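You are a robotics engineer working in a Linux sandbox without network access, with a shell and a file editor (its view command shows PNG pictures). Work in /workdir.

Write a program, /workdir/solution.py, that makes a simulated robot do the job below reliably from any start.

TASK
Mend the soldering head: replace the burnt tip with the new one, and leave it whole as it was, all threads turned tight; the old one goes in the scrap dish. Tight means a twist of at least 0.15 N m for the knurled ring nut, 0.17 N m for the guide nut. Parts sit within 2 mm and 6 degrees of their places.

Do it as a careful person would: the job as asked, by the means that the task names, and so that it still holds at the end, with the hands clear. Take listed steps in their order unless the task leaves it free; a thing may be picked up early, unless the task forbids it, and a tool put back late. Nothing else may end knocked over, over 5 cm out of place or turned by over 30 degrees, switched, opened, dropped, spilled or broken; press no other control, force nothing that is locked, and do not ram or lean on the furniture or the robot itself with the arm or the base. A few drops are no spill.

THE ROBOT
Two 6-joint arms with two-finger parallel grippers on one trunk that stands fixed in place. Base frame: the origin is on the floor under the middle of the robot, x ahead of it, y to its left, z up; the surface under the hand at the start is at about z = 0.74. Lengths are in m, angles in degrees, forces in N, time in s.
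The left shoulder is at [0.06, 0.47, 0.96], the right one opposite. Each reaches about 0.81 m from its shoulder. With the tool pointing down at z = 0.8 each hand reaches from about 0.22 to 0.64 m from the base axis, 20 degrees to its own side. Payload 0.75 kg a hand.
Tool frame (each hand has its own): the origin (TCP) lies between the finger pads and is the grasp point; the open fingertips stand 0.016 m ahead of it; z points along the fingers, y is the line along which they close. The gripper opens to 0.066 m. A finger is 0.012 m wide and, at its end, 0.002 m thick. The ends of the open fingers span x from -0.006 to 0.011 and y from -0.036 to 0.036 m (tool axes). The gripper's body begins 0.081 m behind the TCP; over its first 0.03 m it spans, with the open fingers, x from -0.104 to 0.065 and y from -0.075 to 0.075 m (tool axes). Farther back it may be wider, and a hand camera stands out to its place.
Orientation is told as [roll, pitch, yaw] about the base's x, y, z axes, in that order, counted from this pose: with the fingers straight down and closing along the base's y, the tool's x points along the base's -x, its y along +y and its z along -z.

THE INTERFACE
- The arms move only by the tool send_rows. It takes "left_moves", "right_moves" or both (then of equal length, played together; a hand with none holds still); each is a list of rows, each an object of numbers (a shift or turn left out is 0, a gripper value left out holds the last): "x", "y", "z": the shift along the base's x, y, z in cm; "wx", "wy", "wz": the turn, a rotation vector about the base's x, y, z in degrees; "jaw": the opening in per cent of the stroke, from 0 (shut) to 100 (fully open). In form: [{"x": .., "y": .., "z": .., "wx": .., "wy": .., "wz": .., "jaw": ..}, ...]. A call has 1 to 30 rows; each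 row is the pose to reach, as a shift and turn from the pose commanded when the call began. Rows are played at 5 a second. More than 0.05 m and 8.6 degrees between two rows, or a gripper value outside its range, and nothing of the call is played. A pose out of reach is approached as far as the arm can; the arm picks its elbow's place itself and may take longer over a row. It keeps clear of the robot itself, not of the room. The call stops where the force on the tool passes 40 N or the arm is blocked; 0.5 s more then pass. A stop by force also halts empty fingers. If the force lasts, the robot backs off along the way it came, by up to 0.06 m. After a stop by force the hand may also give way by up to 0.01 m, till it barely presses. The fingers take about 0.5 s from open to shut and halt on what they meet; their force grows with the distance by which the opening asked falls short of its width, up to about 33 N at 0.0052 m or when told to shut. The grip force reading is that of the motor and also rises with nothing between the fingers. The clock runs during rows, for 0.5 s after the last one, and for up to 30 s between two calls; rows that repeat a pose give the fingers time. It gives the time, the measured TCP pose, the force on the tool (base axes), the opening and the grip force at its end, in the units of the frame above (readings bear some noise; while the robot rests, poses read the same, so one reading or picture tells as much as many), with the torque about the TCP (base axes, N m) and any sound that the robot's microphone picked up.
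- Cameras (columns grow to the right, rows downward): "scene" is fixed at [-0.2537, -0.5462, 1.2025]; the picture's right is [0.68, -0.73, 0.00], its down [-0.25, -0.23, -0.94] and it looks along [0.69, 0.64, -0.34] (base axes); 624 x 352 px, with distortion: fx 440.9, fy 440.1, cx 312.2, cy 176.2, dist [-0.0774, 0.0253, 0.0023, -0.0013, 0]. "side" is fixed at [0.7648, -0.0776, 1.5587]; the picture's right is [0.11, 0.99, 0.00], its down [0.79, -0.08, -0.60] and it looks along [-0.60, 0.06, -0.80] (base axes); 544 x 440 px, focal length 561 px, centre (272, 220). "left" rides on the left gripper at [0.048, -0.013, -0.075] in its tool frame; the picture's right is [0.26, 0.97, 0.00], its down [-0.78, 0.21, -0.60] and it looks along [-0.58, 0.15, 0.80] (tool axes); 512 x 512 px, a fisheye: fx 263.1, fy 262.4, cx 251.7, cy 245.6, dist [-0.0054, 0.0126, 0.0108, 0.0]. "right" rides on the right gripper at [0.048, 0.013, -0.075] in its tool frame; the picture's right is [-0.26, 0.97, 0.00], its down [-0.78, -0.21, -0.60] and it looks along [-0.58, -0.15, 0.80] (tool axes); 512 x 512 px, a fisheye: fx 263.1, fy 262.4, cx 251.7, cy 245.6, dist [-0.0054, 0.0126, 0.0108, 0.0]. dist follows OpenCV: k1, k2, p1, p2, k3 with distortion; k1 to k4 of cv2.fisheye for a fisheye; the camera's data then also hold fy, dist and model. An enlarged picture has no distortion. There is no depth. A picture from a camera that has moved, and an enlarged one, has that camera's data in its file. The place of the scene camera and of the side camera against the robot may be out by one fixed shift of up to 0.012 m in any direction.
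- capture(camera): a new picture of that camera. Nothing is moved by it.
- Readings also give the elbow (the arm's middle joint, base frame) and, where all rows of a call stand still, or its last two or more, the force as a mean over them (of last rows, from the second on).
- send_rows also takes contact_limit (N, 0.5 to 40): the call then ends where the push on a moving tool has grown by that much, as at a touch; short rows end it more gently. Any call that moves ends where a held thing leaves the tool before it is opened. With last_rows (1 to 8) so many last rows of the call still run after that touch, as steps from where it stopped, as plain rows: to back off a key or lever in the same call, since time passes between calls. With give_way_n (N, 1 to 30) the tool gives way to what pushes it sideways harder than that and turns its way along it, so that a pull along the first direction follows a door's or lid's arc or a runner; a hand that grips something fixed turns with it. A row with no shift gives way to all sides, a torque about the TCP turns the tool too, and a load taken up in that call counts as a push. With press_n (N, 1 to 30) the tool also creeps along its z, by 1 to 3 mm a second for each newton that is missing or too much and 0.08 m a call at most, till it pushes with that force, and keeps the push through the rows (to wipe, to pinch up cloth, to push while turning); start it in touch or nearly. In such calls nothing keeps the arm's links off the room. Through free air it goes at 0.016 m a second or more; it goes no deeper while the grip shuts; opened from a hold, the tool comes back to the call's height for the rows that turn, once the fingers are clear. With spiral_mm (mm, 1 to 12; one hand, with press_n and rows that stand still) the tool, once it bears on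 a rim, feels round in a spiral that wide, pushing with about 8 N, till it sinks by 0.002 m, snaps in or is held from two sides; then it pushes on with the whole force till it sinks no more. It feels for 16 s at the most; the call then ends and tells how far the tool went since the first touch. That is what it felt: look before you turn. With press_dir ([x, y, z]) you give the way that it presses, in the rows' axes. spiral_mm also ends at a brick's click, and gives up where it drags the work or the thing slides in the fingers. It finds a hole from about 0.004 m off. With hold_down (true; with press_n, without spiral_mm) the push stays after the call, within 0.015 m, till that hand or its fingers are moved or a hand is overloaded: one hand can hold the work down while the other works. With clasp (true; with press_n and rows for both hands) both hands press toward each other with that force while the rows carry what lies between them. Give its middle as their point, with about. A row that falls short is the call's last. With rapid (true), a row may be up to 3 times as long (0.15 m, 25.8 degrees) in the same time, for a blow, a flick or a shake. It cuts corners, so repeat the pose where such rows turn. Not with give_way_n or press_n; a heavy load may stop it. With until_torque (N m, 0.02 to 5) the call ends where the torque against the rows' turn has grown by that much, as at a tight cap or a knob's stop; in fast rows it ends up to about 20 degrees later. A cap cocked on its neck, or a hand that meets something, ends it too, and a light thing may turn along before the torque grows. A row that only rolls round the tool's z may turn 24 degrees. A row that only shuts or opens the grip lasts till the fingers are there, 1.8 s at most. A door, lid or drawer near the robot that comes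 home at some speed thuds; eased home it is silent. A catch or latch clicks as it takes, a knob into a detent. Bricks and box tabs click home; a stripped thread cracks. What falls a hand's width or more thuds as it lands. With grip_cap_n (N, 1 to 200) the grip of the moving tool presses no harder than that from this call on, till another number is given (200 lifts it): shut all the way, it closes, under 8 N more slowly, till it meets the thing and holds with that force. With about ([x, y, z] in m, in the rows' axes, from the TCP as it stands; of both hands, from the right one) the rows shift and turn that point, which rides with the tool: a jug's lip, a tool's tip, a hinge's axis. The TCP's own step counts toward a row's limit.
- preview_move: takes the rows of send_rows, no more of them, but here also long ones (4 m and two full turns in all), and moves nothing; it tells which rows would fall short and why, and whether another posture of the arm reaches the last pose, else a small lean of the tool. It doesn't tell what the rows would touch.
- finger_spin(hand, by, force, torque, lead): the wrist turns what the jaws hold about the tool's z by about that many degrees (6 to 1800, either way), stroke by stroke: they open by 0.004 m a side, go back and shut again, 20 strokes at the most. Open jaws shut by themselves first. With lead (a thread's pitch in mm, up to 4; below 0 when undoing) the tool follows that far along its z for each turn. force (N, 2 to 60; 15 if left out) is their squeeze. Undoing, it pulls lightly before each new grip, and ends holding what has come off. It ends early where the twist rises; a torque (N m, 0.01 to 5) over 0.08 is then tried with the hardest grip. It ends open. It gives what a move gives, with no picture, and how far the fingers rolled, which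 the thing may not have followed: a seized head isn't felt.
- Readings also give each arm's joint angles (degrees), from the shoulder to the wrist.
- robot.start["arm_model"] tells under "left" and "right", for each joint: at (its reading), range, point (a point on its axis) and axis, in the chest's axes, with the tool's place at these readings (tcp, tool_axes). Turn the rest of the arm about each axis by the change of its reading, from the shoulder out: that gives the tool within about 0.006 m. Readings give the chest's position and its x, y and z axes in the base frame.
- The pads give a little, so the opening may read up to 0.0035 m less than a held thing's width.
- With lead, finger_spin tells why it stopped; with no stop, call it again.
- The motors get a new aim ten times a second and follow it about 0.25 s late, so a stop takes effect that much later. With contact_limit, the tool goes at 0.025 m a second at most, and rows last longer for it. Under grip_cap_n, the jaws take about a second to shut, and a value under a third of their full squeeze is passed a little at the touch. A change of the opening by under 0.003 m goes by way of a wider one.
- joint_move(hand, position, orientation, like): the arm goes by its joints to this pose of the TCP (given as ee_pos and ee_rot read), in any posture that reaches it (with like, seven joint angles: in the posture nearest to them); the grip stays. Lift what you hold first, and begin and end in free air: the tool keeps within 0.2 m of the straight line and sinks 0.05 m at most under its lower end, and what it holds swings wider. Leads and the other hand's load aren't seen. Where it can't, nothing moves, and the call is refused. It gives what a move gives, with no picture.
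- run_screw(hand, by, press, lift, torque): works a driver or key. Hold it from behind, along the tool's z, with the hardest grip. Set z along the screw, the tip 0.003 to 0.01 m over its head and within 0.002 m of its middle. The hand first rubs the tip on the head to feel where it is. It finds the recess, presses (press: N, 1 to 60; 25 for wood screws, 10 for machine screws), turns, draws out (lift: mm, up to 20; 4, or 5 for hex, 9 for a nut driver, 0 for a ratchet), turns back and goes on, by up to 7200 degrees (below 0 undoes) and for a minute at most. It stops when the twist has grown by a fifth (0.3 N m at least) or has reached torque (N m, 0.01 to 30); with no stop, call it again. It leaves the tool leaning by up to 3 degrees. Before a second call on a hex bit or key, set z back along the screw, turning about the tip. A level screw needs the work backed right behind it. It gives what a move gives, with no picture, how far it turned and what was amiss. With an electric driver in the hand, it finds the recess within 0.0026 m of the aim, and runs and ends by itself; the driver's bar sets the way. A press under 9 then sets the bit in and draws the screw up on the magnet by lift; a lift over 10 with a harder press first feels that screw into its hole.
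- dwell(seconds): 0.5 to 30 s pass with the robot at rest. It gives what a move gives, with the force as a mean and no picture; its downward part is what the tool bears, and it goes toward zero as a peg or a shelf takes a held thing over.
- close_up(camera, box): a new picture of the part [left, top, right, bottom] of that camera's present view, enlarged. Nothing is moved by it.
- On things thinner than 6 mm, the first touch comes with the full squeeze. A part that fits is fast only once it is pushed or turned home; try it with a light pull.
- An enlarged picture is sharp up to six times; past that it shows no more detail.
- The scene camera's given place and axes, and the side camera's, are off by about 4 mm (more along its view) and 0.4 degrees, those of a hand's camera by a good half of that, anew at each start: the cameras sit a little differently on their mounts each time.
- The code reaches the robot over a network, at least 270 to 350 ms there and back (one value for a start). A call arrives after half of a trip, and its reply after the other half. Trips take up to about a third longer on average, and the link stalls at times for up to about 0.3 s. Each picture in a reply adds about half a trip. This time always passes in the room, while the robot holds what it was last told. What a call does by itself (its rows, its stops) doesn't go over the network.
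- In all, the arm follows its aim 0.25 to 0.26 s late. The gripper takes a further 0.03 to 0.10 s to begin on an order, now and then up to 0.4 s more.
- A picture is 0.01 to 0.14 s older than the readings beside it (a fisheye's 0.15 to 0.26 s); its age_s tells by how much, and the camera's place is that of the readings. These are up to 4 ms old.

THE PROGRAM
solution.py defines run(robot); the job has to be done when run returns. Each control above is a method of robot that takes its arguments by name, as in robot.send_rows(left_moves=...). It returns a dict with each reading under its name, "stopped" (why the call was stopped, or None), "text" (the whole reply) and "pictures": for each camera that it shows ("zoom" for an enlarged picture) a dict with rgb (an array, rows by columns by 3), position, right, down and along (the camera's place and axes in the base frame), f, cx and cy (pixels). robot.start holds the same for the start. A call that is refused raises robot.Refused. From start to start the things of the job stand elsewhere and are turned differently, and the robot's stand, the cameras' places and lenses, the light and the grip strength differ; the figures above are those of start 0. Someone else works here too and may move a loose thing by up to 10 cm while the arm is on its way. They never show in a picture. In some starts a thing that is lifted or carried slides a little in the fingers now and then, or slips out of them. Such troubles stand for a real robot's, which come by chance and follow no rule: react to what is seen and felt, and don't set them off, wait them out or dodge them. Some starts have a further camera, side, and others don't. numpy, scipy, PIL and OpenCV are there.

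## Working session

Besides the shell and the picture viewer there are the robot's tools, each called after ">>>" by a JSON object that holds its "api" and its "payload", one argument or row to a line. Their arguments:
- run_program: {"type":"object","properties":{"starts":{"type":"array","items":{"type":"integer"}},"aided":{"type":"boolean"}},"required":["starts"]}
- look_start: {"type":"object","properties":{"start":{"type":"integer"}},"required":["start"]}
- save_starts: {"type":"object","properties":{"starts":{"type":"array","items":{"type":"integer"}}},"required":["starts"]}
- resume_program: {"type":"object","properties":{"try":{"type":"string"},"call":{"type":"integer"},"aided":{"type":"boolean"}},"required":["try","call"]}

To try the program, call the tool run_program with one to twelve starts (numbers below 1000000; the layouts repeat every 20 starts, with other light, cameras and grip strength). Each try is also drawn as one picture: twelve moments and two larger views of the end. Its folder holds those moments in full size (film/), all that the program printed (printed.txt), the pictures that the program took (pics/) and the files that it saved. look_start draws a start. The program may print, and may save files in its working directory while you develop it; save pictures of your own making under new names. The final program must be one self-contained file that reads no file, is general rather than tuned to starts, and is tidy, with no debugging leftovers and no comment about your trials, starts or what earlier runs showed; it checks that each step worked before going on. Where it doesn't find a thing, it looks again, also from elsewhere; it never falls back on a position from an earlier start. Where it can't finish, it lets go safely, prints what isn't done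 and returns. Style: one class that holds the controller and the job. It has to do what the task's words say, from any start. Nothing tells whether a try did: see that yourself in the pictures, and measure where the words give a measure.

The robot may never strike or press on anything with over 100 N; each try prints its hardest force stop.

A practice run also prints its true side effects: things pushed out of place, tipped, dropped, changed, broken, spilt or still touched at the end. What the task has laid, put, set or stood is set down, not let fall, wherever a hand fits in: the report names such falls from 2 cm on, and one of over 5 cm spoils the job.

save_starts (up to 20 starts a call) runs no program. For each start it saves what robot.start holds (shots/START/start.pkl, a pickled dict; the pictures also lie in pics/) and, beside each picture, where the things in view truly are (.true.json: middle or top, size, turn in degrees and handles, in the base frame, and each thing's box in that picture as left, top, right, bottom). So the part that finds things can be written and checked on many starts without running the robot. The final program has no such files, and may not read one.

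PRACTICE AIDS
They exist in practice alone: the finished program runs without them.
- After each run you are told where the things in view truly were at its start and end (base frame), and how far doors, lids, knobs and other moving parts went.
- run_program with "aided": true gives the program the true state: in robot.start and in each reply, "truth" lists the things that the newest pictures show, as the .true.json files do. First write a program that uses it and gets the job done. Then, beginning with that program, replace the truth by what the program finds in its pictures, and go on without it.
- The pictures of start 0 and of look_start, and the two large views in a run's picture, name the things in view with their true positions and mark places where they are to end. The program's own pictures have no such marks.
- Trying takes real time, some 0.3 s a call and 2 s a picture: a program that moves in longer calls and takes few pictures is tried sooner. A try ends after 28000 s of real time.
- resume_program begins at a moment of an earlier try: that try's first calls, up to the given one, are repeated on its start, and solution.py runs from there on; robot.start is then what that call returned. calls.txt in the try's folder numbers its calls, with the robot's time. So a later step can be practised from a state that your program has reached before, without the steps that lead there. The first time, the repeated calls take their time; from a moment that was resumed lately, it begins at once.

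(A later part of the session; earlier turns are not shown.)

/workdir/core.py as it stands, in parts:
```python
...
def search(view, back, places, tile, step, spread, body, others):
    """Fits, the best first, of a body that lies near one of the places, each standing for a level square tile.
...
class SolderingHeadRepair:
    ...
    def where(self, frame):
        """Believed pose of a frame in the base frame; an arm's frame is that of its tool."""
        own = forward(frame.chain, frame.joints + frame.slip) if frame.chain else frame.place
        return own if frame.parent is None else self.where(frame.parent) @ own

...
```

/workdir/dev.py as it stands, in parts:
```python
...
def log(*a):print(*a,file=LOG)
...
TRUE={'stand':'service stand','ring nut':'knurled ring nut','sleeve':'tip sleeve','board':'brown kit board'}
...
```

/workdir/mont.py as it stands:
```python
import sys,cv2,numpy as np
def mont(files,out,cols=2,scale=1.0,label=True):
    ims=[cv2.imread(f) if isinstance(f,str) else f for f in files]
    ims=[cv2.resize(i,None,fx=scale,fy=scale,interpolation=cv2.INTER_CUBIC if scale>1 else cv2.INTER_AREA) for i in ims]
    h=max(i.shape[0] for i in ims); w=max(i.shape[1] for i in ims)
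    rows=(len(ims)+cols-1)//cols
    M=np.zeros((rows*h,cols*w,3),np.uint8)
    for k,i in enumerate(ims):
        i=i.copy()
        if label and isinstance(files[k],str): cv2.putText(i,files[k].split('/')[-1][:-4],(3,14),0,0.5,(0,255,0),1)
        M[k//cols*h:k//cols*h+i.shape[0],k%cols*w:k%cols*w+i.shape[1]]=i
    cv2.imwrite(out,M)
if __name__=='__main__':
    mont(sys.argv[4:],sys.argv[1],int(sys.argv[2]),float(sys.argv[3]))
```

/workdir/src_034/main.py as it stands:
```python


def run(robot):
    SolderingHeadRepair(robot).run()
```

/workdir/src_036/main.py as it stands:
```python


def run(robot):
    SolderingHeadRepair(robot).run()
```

```bash
cd /workdir; python mont.py v/a.png 4 0.8 runs/036_start115/d0186_lw.jpg runs/036_start115/d0187_lz.jpg runs/036_start111/d0042_lz.jpg runs/036_start111/d0048_lz.jpg runs/036_start111/d0058_lz.jpg runs/036_start111/d0063_lz.jpg $(ls runs/036_start102/d0*_lw.jpg | tail -1) $(ls runs/036_start102/d0*_lz.jpg | tail -1)
```

```text
(no output)
```

View /workdir/v/a.png

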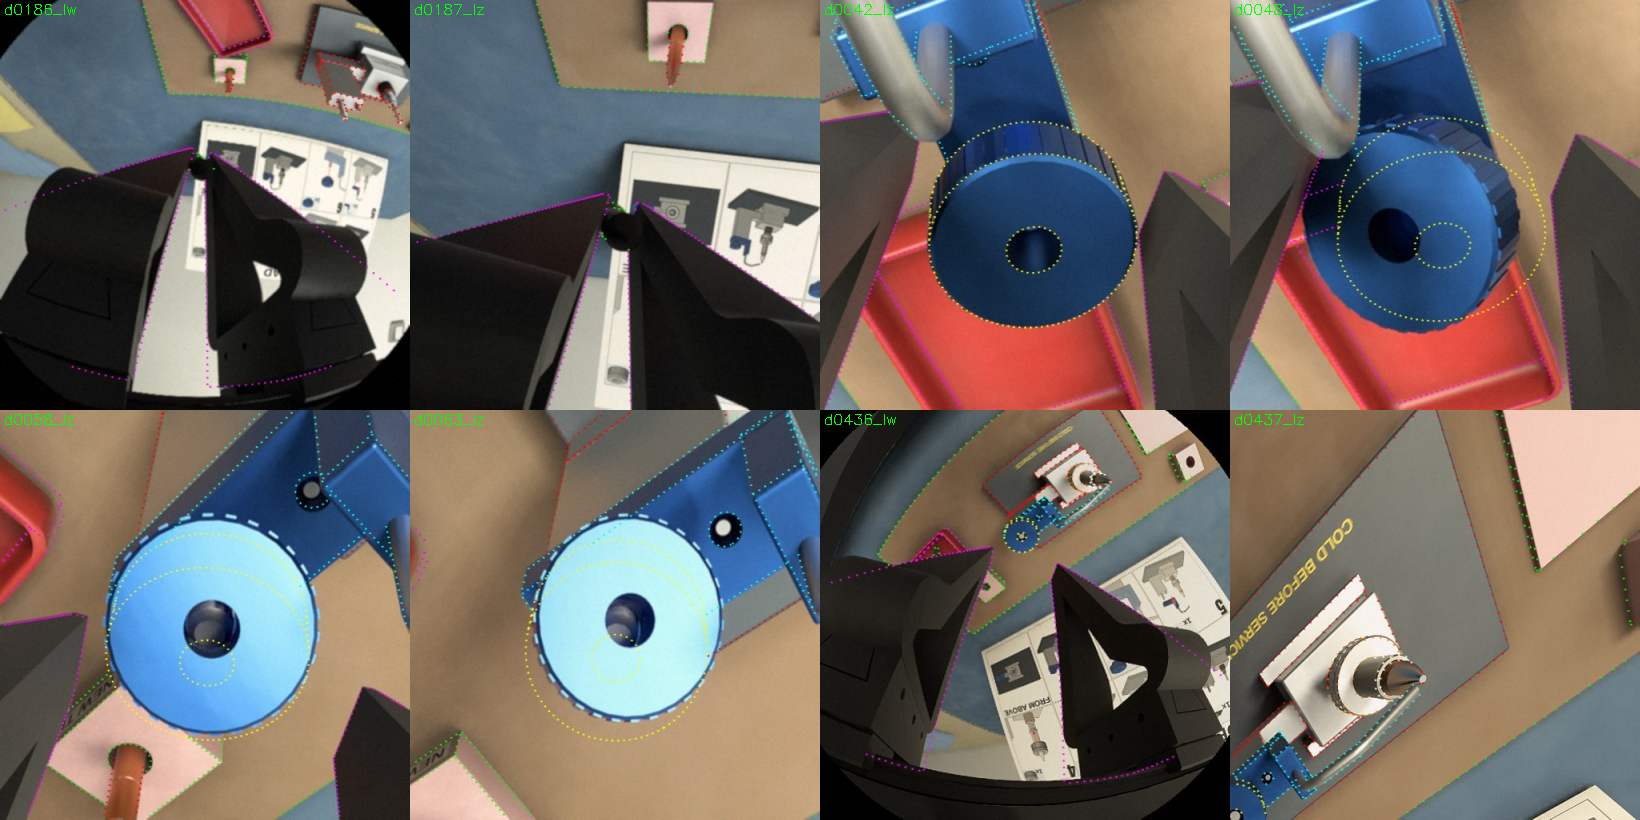

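```bash
cd /workdir; cat > t27.py <<'E'
import glob,re,numpy as np
np.set_printoptions(linewidth=200,suppress=True,precision=0)
for stepn,name,stroke in((1,'guide nut',70),(4,'ring nut',180)):
  print(name)
  for d in sorted(glob.glob('runs/03[1-6]_start*'),key=lambda d:int(d.split('start')[1])%20):
    step=None;R=[];plan=''
    for l in open(d+'/log.txt'):
        if l.startswith('====='):step=int(l.split()[1])
        if step!=stepn:continue
        if l.startswith('PLAN turn'):plan=' '.join(l.split()[4:])
        m=re.search(r'obs .z '+name+r'.*TRUE\[\d+\] \[(.*)\] yaw (\S+) tilt (\S+)',l)
        if m:R.append((*map(float,m[1].split()),float(m[2]),float(m[3])))
    if len(R)<3:continue
    R=np.array(R);dy=np.diff(R[:,3])%360
    inc=np.where(dy<200,dy+360,dy) if stroke==70 else dy+360
    inc[-1]=dy[-1] if stroke==70 else dy[-1]+360*(dy[-1]<90)
    print('L%2d'%(int(d.split('start')[1])%20),d[5:].ljust(13),plan.ljust(22),inc,inc.sum(),'z',R[-1,2],'tilt',R[-1,4],'drag',np.linalg.norm(np.diff(R[:,:2],axis=0),axis=1))
E
python t27.py | head -95
```

```text
guide nut
L 0 033_start60   right lean 0.0 hd -125 [455. 408. 418. 409. 416. 212.] 2318.0 z 871.0 tilt 0.0 drag [0. 1. 1. 1. 1. 0.]
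L 0 036_start100  right lean 0.0 hd -125 [450. 408. 409. 405. 410. 207.] 2289.0 z 871.0 tilt 0.0 drag [0. 1. 0. 0. 0. 1.]
L 0 031_start0    right lean 0.0 hd -125 [449. 411. 411. 411. 407. 205.] 2294.0 z 871.0 tilt 0.0 drag [0. 1. 0. 0. 1. 1.]
L 0 034_start80   right lean 0.0 hd -125 [447. 413. 410. 405. 411. 212.] 2298.0 z 871.0 tilt 0.0 drag [0. 0. 0. 0. 1. 1.]
L 1 032_start21   right lean 0.0 hd -125 [450. 411. 393. 410. 412. 201.] 2277.0 z 871.0 tilt 0.0 drag [0. 1. 1. 1. 0. 0.]
L 1 033_start61   right lean 0.0 hd -125 [452. 410. 412. 410. 410. 209.] 2303.0 z 871.0 tilt 0.0 drag [0. 0. 0. 1. 0. 0.]
L 1 034_start81   right lean 0.0 hd -125 [448. 410. 410. 412. 412. 208.] 2300.0 z 871.0 tilt 0.0 drag [1. 0. 0. 0. 1. 1.]
L 1 031_start21   right lean 0.0 hd -125 [450. 409. 414. 412. 409. 207.] 2301.0 z 871.0 tilt 0.0 drag [0. 0. 0. 0. 0. 0.]
L 2 033_start62   left lean 0.0 hd 55    [449. 410. 410. 412. 413. 211.] 2305.0 z 871.0 tilt 0.0 drag [1. 1. 0. 1. 1. 2.]
L 2 031_start22   left lean 0.0 hd 55    [454. 408. 421. 408. 420. 205.] 2316.0 z 871.0 tilt 0.0 drag [0. 1. 0. 1. 0. 0.]
L 2 036_start102  left lean 0.0 hd 55    [453. 412. 409. 412. 412. 204.] 2302.0 z 871.0 tilt 0.0 drag [1. 0. 0. 0. 1. 0.]
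L 2 034_start82   left lean 0.0 hd 55    [455. 415. 421. 417. 413. 209.] 2330.0 z 871.0 tilt 0.0 drag [1. 0. 0. 1. 2. 1.]
L 3 031_start23   left lean 0.0 hd 55    [458. 407. 410. 414. 408. 205.] 2302.0 z 871.0 tilt 0.0 drag [1. 0. 1. 1. 1. 0.]
L 3 036_start103  left lean 0.0 hd 55    [455. 415. 417. 415. 411. 209.] 2322.0 z 871.0 tilt 0.0 drag [1. 1. 0. 1. 1. 0.]
L 3 033_start63   left lean 0.0 hd 55    [447. 409. 407. 405. 414. 206.] 2288.0 z 871.0 tilt 0.0 drag [1. 2. 0. 0. 1. 1.]
L 3 032_start23   left lean 0.0 hd 55    [461. 421. 408. 406. 412. 206.] 2314.0 z 871.0 tilt 0.0 drag [1. 1. 0. 1. 0. 1.]
L 3 034_start83   left lean 0.0 hd 55    [453. 412. 413. 413. 419. 205.] 2315.0 z 871.0 tilt 0.0 drag [1. 1. 1. 2. 0. 0.]
L 4 033_start64   left lean 0.0 hd 55    [455. 430. 409. 413. 413. 215.] 2335.0 z 871.0 tilt 0.0 drag [5. 3. 1. 0. 2. 0.]
L 4 034_start84   left lean 0.0 hd 55    [457. 407. 416. 411. 417. 203.] 2311.0 z 871.0 tilt 0.0 drag [1. 1. 0. 0. 2. 0.]
L 5 032_start45   left lean 0.0 hd 55    [459. 416. 413. 414. 410. 213.] 2325.0 z 871.0 tilt 0.0 drag [2. 1. 0. 1. 0. 0.]
L 5 036_start105  left lean 0.0 hd 55    [451. 410. 411. 410. 415. 208.] 2305.0 z 871.0 tilt 0.0 drag [0. 1. 0. 1. 1. 0.]
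L 5 031_start25   left lean 0.0 hd 55    [454. 408. 421. 406. 421. 207.] 2317.0 z 871.0 tilt 0.0 drag [0. 1. 1. 0. 1. 0.]
L 5 032_start25   left lean 0.0 hd 55    [454. 408. 413. 410. 412. 203.] 2300.0 z 871.0 tilt 0.0 drag [0. 0. 1. 1. 0. 1.]
L 6 034_start86   left lean 0.0 hd 55    [455. 421. 410. 414. 413. 211.] 2324.0 z 871.0 tilt 0.0 drag [3. 2. 1. 1. 1. 1.]
L 6 031_start6    left lean 0.0 hd 55    [461. 416. 415. 418. 411. 204.] 2325.0 z 871.0 tilt 0.0 drag [2. 0. 0. 1. 0. 1.]
L 6 032_start46   left lean 0.0 hd 55    [457. 411. 420. 408. 413. 204.] 2313.0 z 871.0 tilt 0.0 drag [3. 1. 0. 1. 0. 1.]
L 6 033_start66   left lean 0.0 hd 55    [462. 412. 418. 411. 410. 209.] 2322.0 z 871.0 tilt 0.0 drag [1. 0. 2. 0. 1. 0.]
L 7 036_start107  left lean 0.0 hd 55    [454. 412. 415. 405. 418. 203.] 2307.0 z 871.0 tilt 0.0 drag [0. 1. 1. 0. 0. 1.]
L 7 032_start47   left lean 0.0 hd 55    [457. 407. 413. 409. 413. 204.] 2303.0 z 871.0 tilt 0.0 drag [1. 0. 1. 1. 0. 0.]
L 7 031_start27   left lean 0.0 hd 55    [456. 406. 416. 408. 419. 202.] 2307.0 z 871.0 tilt 0.0 drag [0. 1. 1. 1. 1. 1.]
L 7 033_start67   left lean 0.0 hd 55    [450. 410. 419. 408. 420. 206.] 2313.0 z 871.0 tilt 0.0 drag [1. 1. 1. 1. 1. 0.]
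L 7 032_start27   left lean 0.0 hd 55    [454. 410. 414. 412. 426. 206.] 2322.0 z 871.0 tilt 0.0 drag [0. 2. 0. 1. 1. 1.]
L 8 032_start28   left lean 0.0 hd 55    [449. 408. 417. 412. 412. 203.] 2301.0 z 871.0 tilt 0.0 drag [0. 3. 0. 1. 1. 1.]
L 8 034_start88   left lean 0.0 hd 55    [446. 413. 416. 410. 415. 201.] 2301.0 z 871.0 tilt 0.0 drag [1. 1. 0. 0. 1. 0.]
L 8 033_start68   left lean 0.0 hd 55    [448. 410. 414. 410. 413. 202.] 2297.0 z 871.0 tilt 0.0 drag [1. 0. 1. 1. 0. 1.]
L 8 031_start28   left lean 0.0 hd 55    [453. 408. 408. 409. 410. 207.] 2295.0 z 871.0 tilt 0.0 drag [1. 1. 1. 0. 0. 1.]
L 9 036_start109  left lean 0.0 hd 55    [457. 416. 407. 413. 417. 207.] 2317.0 z 871.0 tilt 0.0 drag [0. 1. 0. 1. 0. 0.]
L 9 032_start49   left lean 0.0 hd 55    [451. 410. 415. 411. 419. 201.] 2307.0 z 871.0 tilt 0.0 drag [1. 1. 0. 1. 1. 1.]
L 9 034_start89   left lean 0.0 hd 55    [455. 412. 420. 412. 414. 205.] 2318.0 z 871.0 tilt 0.0 drag [1. 0. 0. 1. 1. 0.]
L10 031_start30   left lean 0.0 hd 55    [457. 412. 412. 408. 405. 207.] 2301.0 z 871.0 tilt 0.0 drag [0. 1. 1. 1. 0. 0.]
L11 031_start31   left lean 6.0 hd 55    [464. 430. 434. 432. 430. 208.] 2398.0 z 871.0 tilt 0.0 drag [2. 1. 0. 1. 0. 0.]
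L11 036_start111  left lean 5.0 hd 55    [465. 431. 432. 354. 415. 192.] 2289.0 z 873.0 tilt 31.0 drag [1. 0. 2. 6. 0. 4.]
L11 034_start91   left lean 6.0 hd 55    [464. 431. 433. 425. 431. 202.] 2386.0 z 871.0 tilt 0.0 drag [0. 0. 2. 2. 0. 0.]
L11 033_start71   left lean 6.0 hd 55    [464. 433. 429. 431. 434. 192.] 2383.0 z 871.0 tilt 0.0 drag [1. 1. 1. 1. 1. 1.]
L12 032_start52   left lean 0.0 hd 55    [443. 408. 413. 418. 413. 205.] 2300.0 z 871.0 tilt 0.0 drag [1. 1. 1. 1. 0. 1.]
L12 033_start72   left lean 0.0 hd 55    [456. 440. 412. 412. 412. 206.] 2338.0 z 871.0 tilt 0.0 drag [1. 3. 1. 0. 1. 1.]
L12 036_start112  left lean 0.0 hd 55    [455. 411. 417. 410. 418. 208.] 2319.0 z 871.0 tilt 0.0 drag [0. 1. 1. 0. 1. 0.]
L13 036_start113  left lean 0.0 hd 55    [449. 409. 410. 414. 422. 206.] 2310.0 z 871.0 tilt 0.0 drag [0. 2. 0. 3. 1. 0.]
L13 032_start53   left lean 0.0 hd 55    [454. 411. 419. 414. 412. 206.] 2316.0 z 871.0 tilt 0.0 drag [3. 1. 3. 1. 2. 0.]
L14 034_start94   left lean 0.0 hd 55    [452. 408. 409. 414. 415. 203.] 2301.0 z 871.0 tilt 0.0 drag [1. 1. 0. 2. 1. 1.]
L14 032_start54   left lean 0.0 hd 55    [451. 406. 424. 410. 415. 209.] 2315.0 z 871.0 tilt 0.0 drag [0. 1. 1. 1. 0. 2.]
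L15 031_start35   left lean 0.0 hd 55    [450. 412. 411. 411. 415. 205.] 2304.0 z 871.0 tilt 0.0 drag [1. 1. 0. 1. 1. 0.]
L15 036_start115  left lean 0.0 hd 55    [456. 414. 417. 413. 416. 207.] 2323.0 z 871.0 tilt 0.0 drag [1. 0. 0. 1. 1. 1.]
L16 036_start116  left lean 0.0 hd 55    [464. 428. 413. 419. 421. 212.] 2357.0 z 871.0 tilt 0.0 drag [1. 0. 0. 3. 0. 0.]
L16 034_start96   left lean 0.0 hd 55    [455. 407. 412. 409. 419. 211.] 2313.0 z 871.0 tilt 0.0 drag [1. 0. 0. 0. 1. 0.]
L17 033_start77   left lean 0.0 hd 55    [462. 420. 410. 433. 424. 208.] 2357.0 z 871.0 tilt 0.0 drag [1. 1. 1. 1. 0. 0.]
L18 033_start78   left lean 0.0 hd 55    [458. 414. 413. 405. 425. 216.] 2331.0 z 871.0 tilt 0.0 drag [1. 0. 1. 1. 1. 1.]
L18 036_start118  left lean 0.0 hd 55    [451. 412. 416. 408. 422. 201.] 2310.0 z 871.0 tilt 0.0 drag [0. 1. 0. 0. 1. 1.]
L18 031_start38   left lean 0.0 hd 55    [459. 425. 406. 414. 412. 212.] 2328.0 z 871.0 tilt 0.0 drag [1. 1. 1. 1. 1. 1.]
L18 034_start98   left lean 0.0 hd 55    [445. 413. 418. 408. 410. 204.] 2298.0 z 871.0 tilt 0.0 drag [1. 0. 1. 1. 1. 1.]
ring nut
L 0 033_start60   left lean 0.0 hd 30    [579. 537. 537. 534. 178.] 2365.0 z 837.0 tilt 0.0 drag [1. 0. 0. 0. 0.]
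L 0 036_start100  left lean 0.0 hd 30    [574. 536. 537. 529. 178.] 2354.0 z 837.0 tilt 0.0 drag [0. 1. 1. 0. 0.]
L 0 031_start0    left lean 0.0 hd 30    [583. 541. 541. 541. 180.] 2386.0 z 837.0 tilt 0.0 drag [1. 0. 1. 0. 0.]
L 0 034_start80   left lean 0.0 hd 30    [579. 539. 536. 537. 179.] 2370.0 z 837.0 tilt 0.0 drag [1. 0. 0. 1. 0.]
L 1 032_start21   left lean 0.0 hd 30    [577. 539. 537. 535. 178.] 2366.0 z 837.0 tilt 0.0 drag [0. 1. 1. 1. 0.]
L 1 033_start61   left lean 0.0 hd 30    [580. 540. 544. 539. 185.] 2388.0 z 837.0 tilt 0.0 drag [1. 0. 0. 1. 0.]
L 1 034_start81   left lean 0.0 hd 30    [574. 535. 535. 534. 175.] 2353.0 z 837.0 tilt 0.0 drag [1. 1. 0. 0. 0.]
L 1 031_start21   left lean 0.0 hd 30    [580. 541. 542. 539. 178.] 2380.0 z 837.0 tilt 0.0 drag [1. 1. 0. 1. 0.]
L 2 033_start62   left lean 0.0 hd 30    [573. 536. 531. 530. 180.] 2350.0 z 837.0 tilt 0.0 drag [0. 0. 1. 1. 1.]
L 2 031_start22   left lean 0.0 hd 30    [580. 540. 539. 533. 179.] 2371.0 z 837.0 tilt 0.0 drag [0. 1. 0. 1. 0.]
L 2 036_start102  left lean 0.0 hd 30    [575. 535. 533. 530. 179.] 2352.0 z 837.0 tilt 0.0 drag [0. 1. 0. 0. 0.]
L 2 034_start82   left lean 0.0 hd 30    [579. 536. 532. 534. 178.] 2359.0 z 837.0 tilt 0.0 drag [0. 0. 1. 0. 0.]
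L 3 031_start23   left lean 0.0 hd 60    [578. 541. 541. 538. 180.] 2378.0 z 837.0 tilt 0.0 drag [0. 0. 0. 1. 0.]
L 3 036_start103  left lean 0.0 hd 60    [577. 541. 540. 538. 180.] 2376.0 z 837.0 tilt 0.0 drag [0. 0. 0. 1. 0.]
L 3 033_start63   left lean 0.0 hd 60    [578. 539. 540. 539. 179.] 2375.0 z 837.0 tilt 0.0 drag [0. 0. 0. 0. 0.]
L 3 032_start23   left lean 0.0 hd 60    [579. 542. 536. 540. 178.] 2375.0 z 837.0 tilt 0.0 drag [0. 0. 0. 1. 1.]
L 3 034_start83   left lean 0.0 hd 60    [579. 541. 540. 538. 180.] 2378.0 z 837.0 tilt 0.0 drag [0. 1. 0. 0. 0.]
L 4 033_start64   left lean 0.0 hd 30    [579. 537. 533. 532. 178.] 2359.0 z 837.0 tilt 0.0 drag [0. 1. 1. 1. 1.]
L 4 034_start84   left lean 0.0 hd 30    [578. 538. 535. 536. 179.] 2366.0 z 837.0 tilt 0.0 drag [0. 0. 0. 0. 0.]
L 5 032_start45   left lean 0.0 hd 30    [580. 537. 535. 538. 178.] 2368.0 z 837.0 tilt 0.0 drag [0. 0. 0. 1. 1.]
L 5 036_start105  left lean 0.0 hd 30    [578. 534. 536. 526. 178.] 2352.0 z 837.0 tilt 0.0 drag [0. 1. 1. 1. 0.]
L 5 031_start25   left lean 0.0 hd 30    [578. 538. 537. 538. 178.] 2369.0 z 837.0 tilt 0.0 drag [0. 0. 0. 1. 0.]
L 5 032_start25   left lean 0.0 hd 30    [574. 535. 536. 535. 179.] 2359.0 z 837.0 tilt 0.0 drag [0. 1. 1. 0. 0.]
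L 6 034_start86   left lean 0.0 hd 60    [577. 542. 538. 540. 180.] 2377.0 z 837.0 tilt 0.0 drag [0. 0. 0. 1. 1.]
L 6 031_start6    left lean 0.0 hd 60    [581. 538. 539. 541. 179.] 2378.0 z 837.0 tilt 0.0 drag [0. 0. 0. 0. 0.]
L 6 032_start46   left lean 0.0 hd 60    [578. 541. 539. 540. 178.] 2376.0 z 837.0 tilt 0.0 drag [0. 0. 0. 1. 0.]
L 6 033_start66   left lean 0.0 hd 60    [580. 538. 538. 542. 180.] 2378.0 z 837.0 tilt 0.0 drag [0. 0. 0. 0. 0.]
L 7 036_start107  left lean 0.0 hd 60    [579. 539. 537. 538. 177.] 2370.0 z 837.0 tilt 0.0 drag [0. 0. 0. 0. 1.]
L 7 032_start47   left lean 0.0 hd 60    [580. 537. 542. 540. 180.] 2379.0 z 837.0 tilt 0.0 drag [0. 1. 0. 1. 1.]
L 7 033_start67   left lean 0.0 hd 60    [578. 540. 541. 536. 179.] 2374.0 z 837.0 tilt 0.0 drag [1. 0. 0. 0. 1.]
L 7 032_start27   left lean 0.0 hd 60    [580. 540. 536. 544. 179.] 2379.0 z 837.0 tilt 0.0 drag [0. 0. 0. 0. 0.]
L 8 032_start28   left lean 0.0 hd 30    [574. 535. 533. 529. 178.] 2349.0 z 837.0 tilt 0.0 drag [0. 0. 0. 1. 1.]
L 8 034_start88   left lean 0.0 hd 30    [576. 535. 533. 533. 176.] 2353.0 z 837.0 tilt 0.0 drag [0. 0. 0. 1. 0.]
```

```bash
cd /workdir; ls; wc -l src/*.py; cat build.py
```

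```text
__pycache__
build.py
bundle.py
bundle2.pkl
bundle2.py
chaos.py
chaos2.py
core.py
dev.py
dev_old.py
devlib.py
exp1.py
exp10.py
exp11.py
exp12.py
exp13.py
exp2.py
exp3.py
exp4.py
exp5.py
exp6.py
exp7.py
exp8.py
exp9.py
fingG.pkl
full.py
kitmodel.py
lg.sh
log.txt
mock.py
mockf.py
mont.py
p.py
par004.pkl
patch.py
pics
poses004.pkl
runs
shots
solution.py
src
src_031
src_033
src_034
src_036
src_old
start0
t1.py
t10.py
t11.py
t12.py
t13.py
t14.py
t15.py
t16.py
t17.py
t18.py
t19.py
t2.py
t20.py
t21.py
t22.py
t23.py
t24.py
t25.py
t26.py
t27.py
t3.py
t4.py
t5.py
t6.py
t7.py
t8.py
t9.py
tri.py
true006.pkl
tw.py
v
   27 src/consts.py
  358 src/ctrl.py
  241 src/geom.py
  694 src/job.py
   52 src/kin.py
   84 src/kit.py
    4 src/main.py
  217 src/vision.py
 1677 total
import sys
parts=['geom','vision','kin','kit','consts','ctrl','job']
s=''.join(open(f'/workdir/src/{p}.py').read() for p in parts)
open('/workdir/core.py','w').write(s)
if len(sys.argv)>1: s+='\n'+open('/workdir/dev.py').read()+'\n'+open(sys.argv[1]).read()
else: s+=open('/workdir/src/main.py').read()
open('/workdir/solution.py','w').write(s)
```

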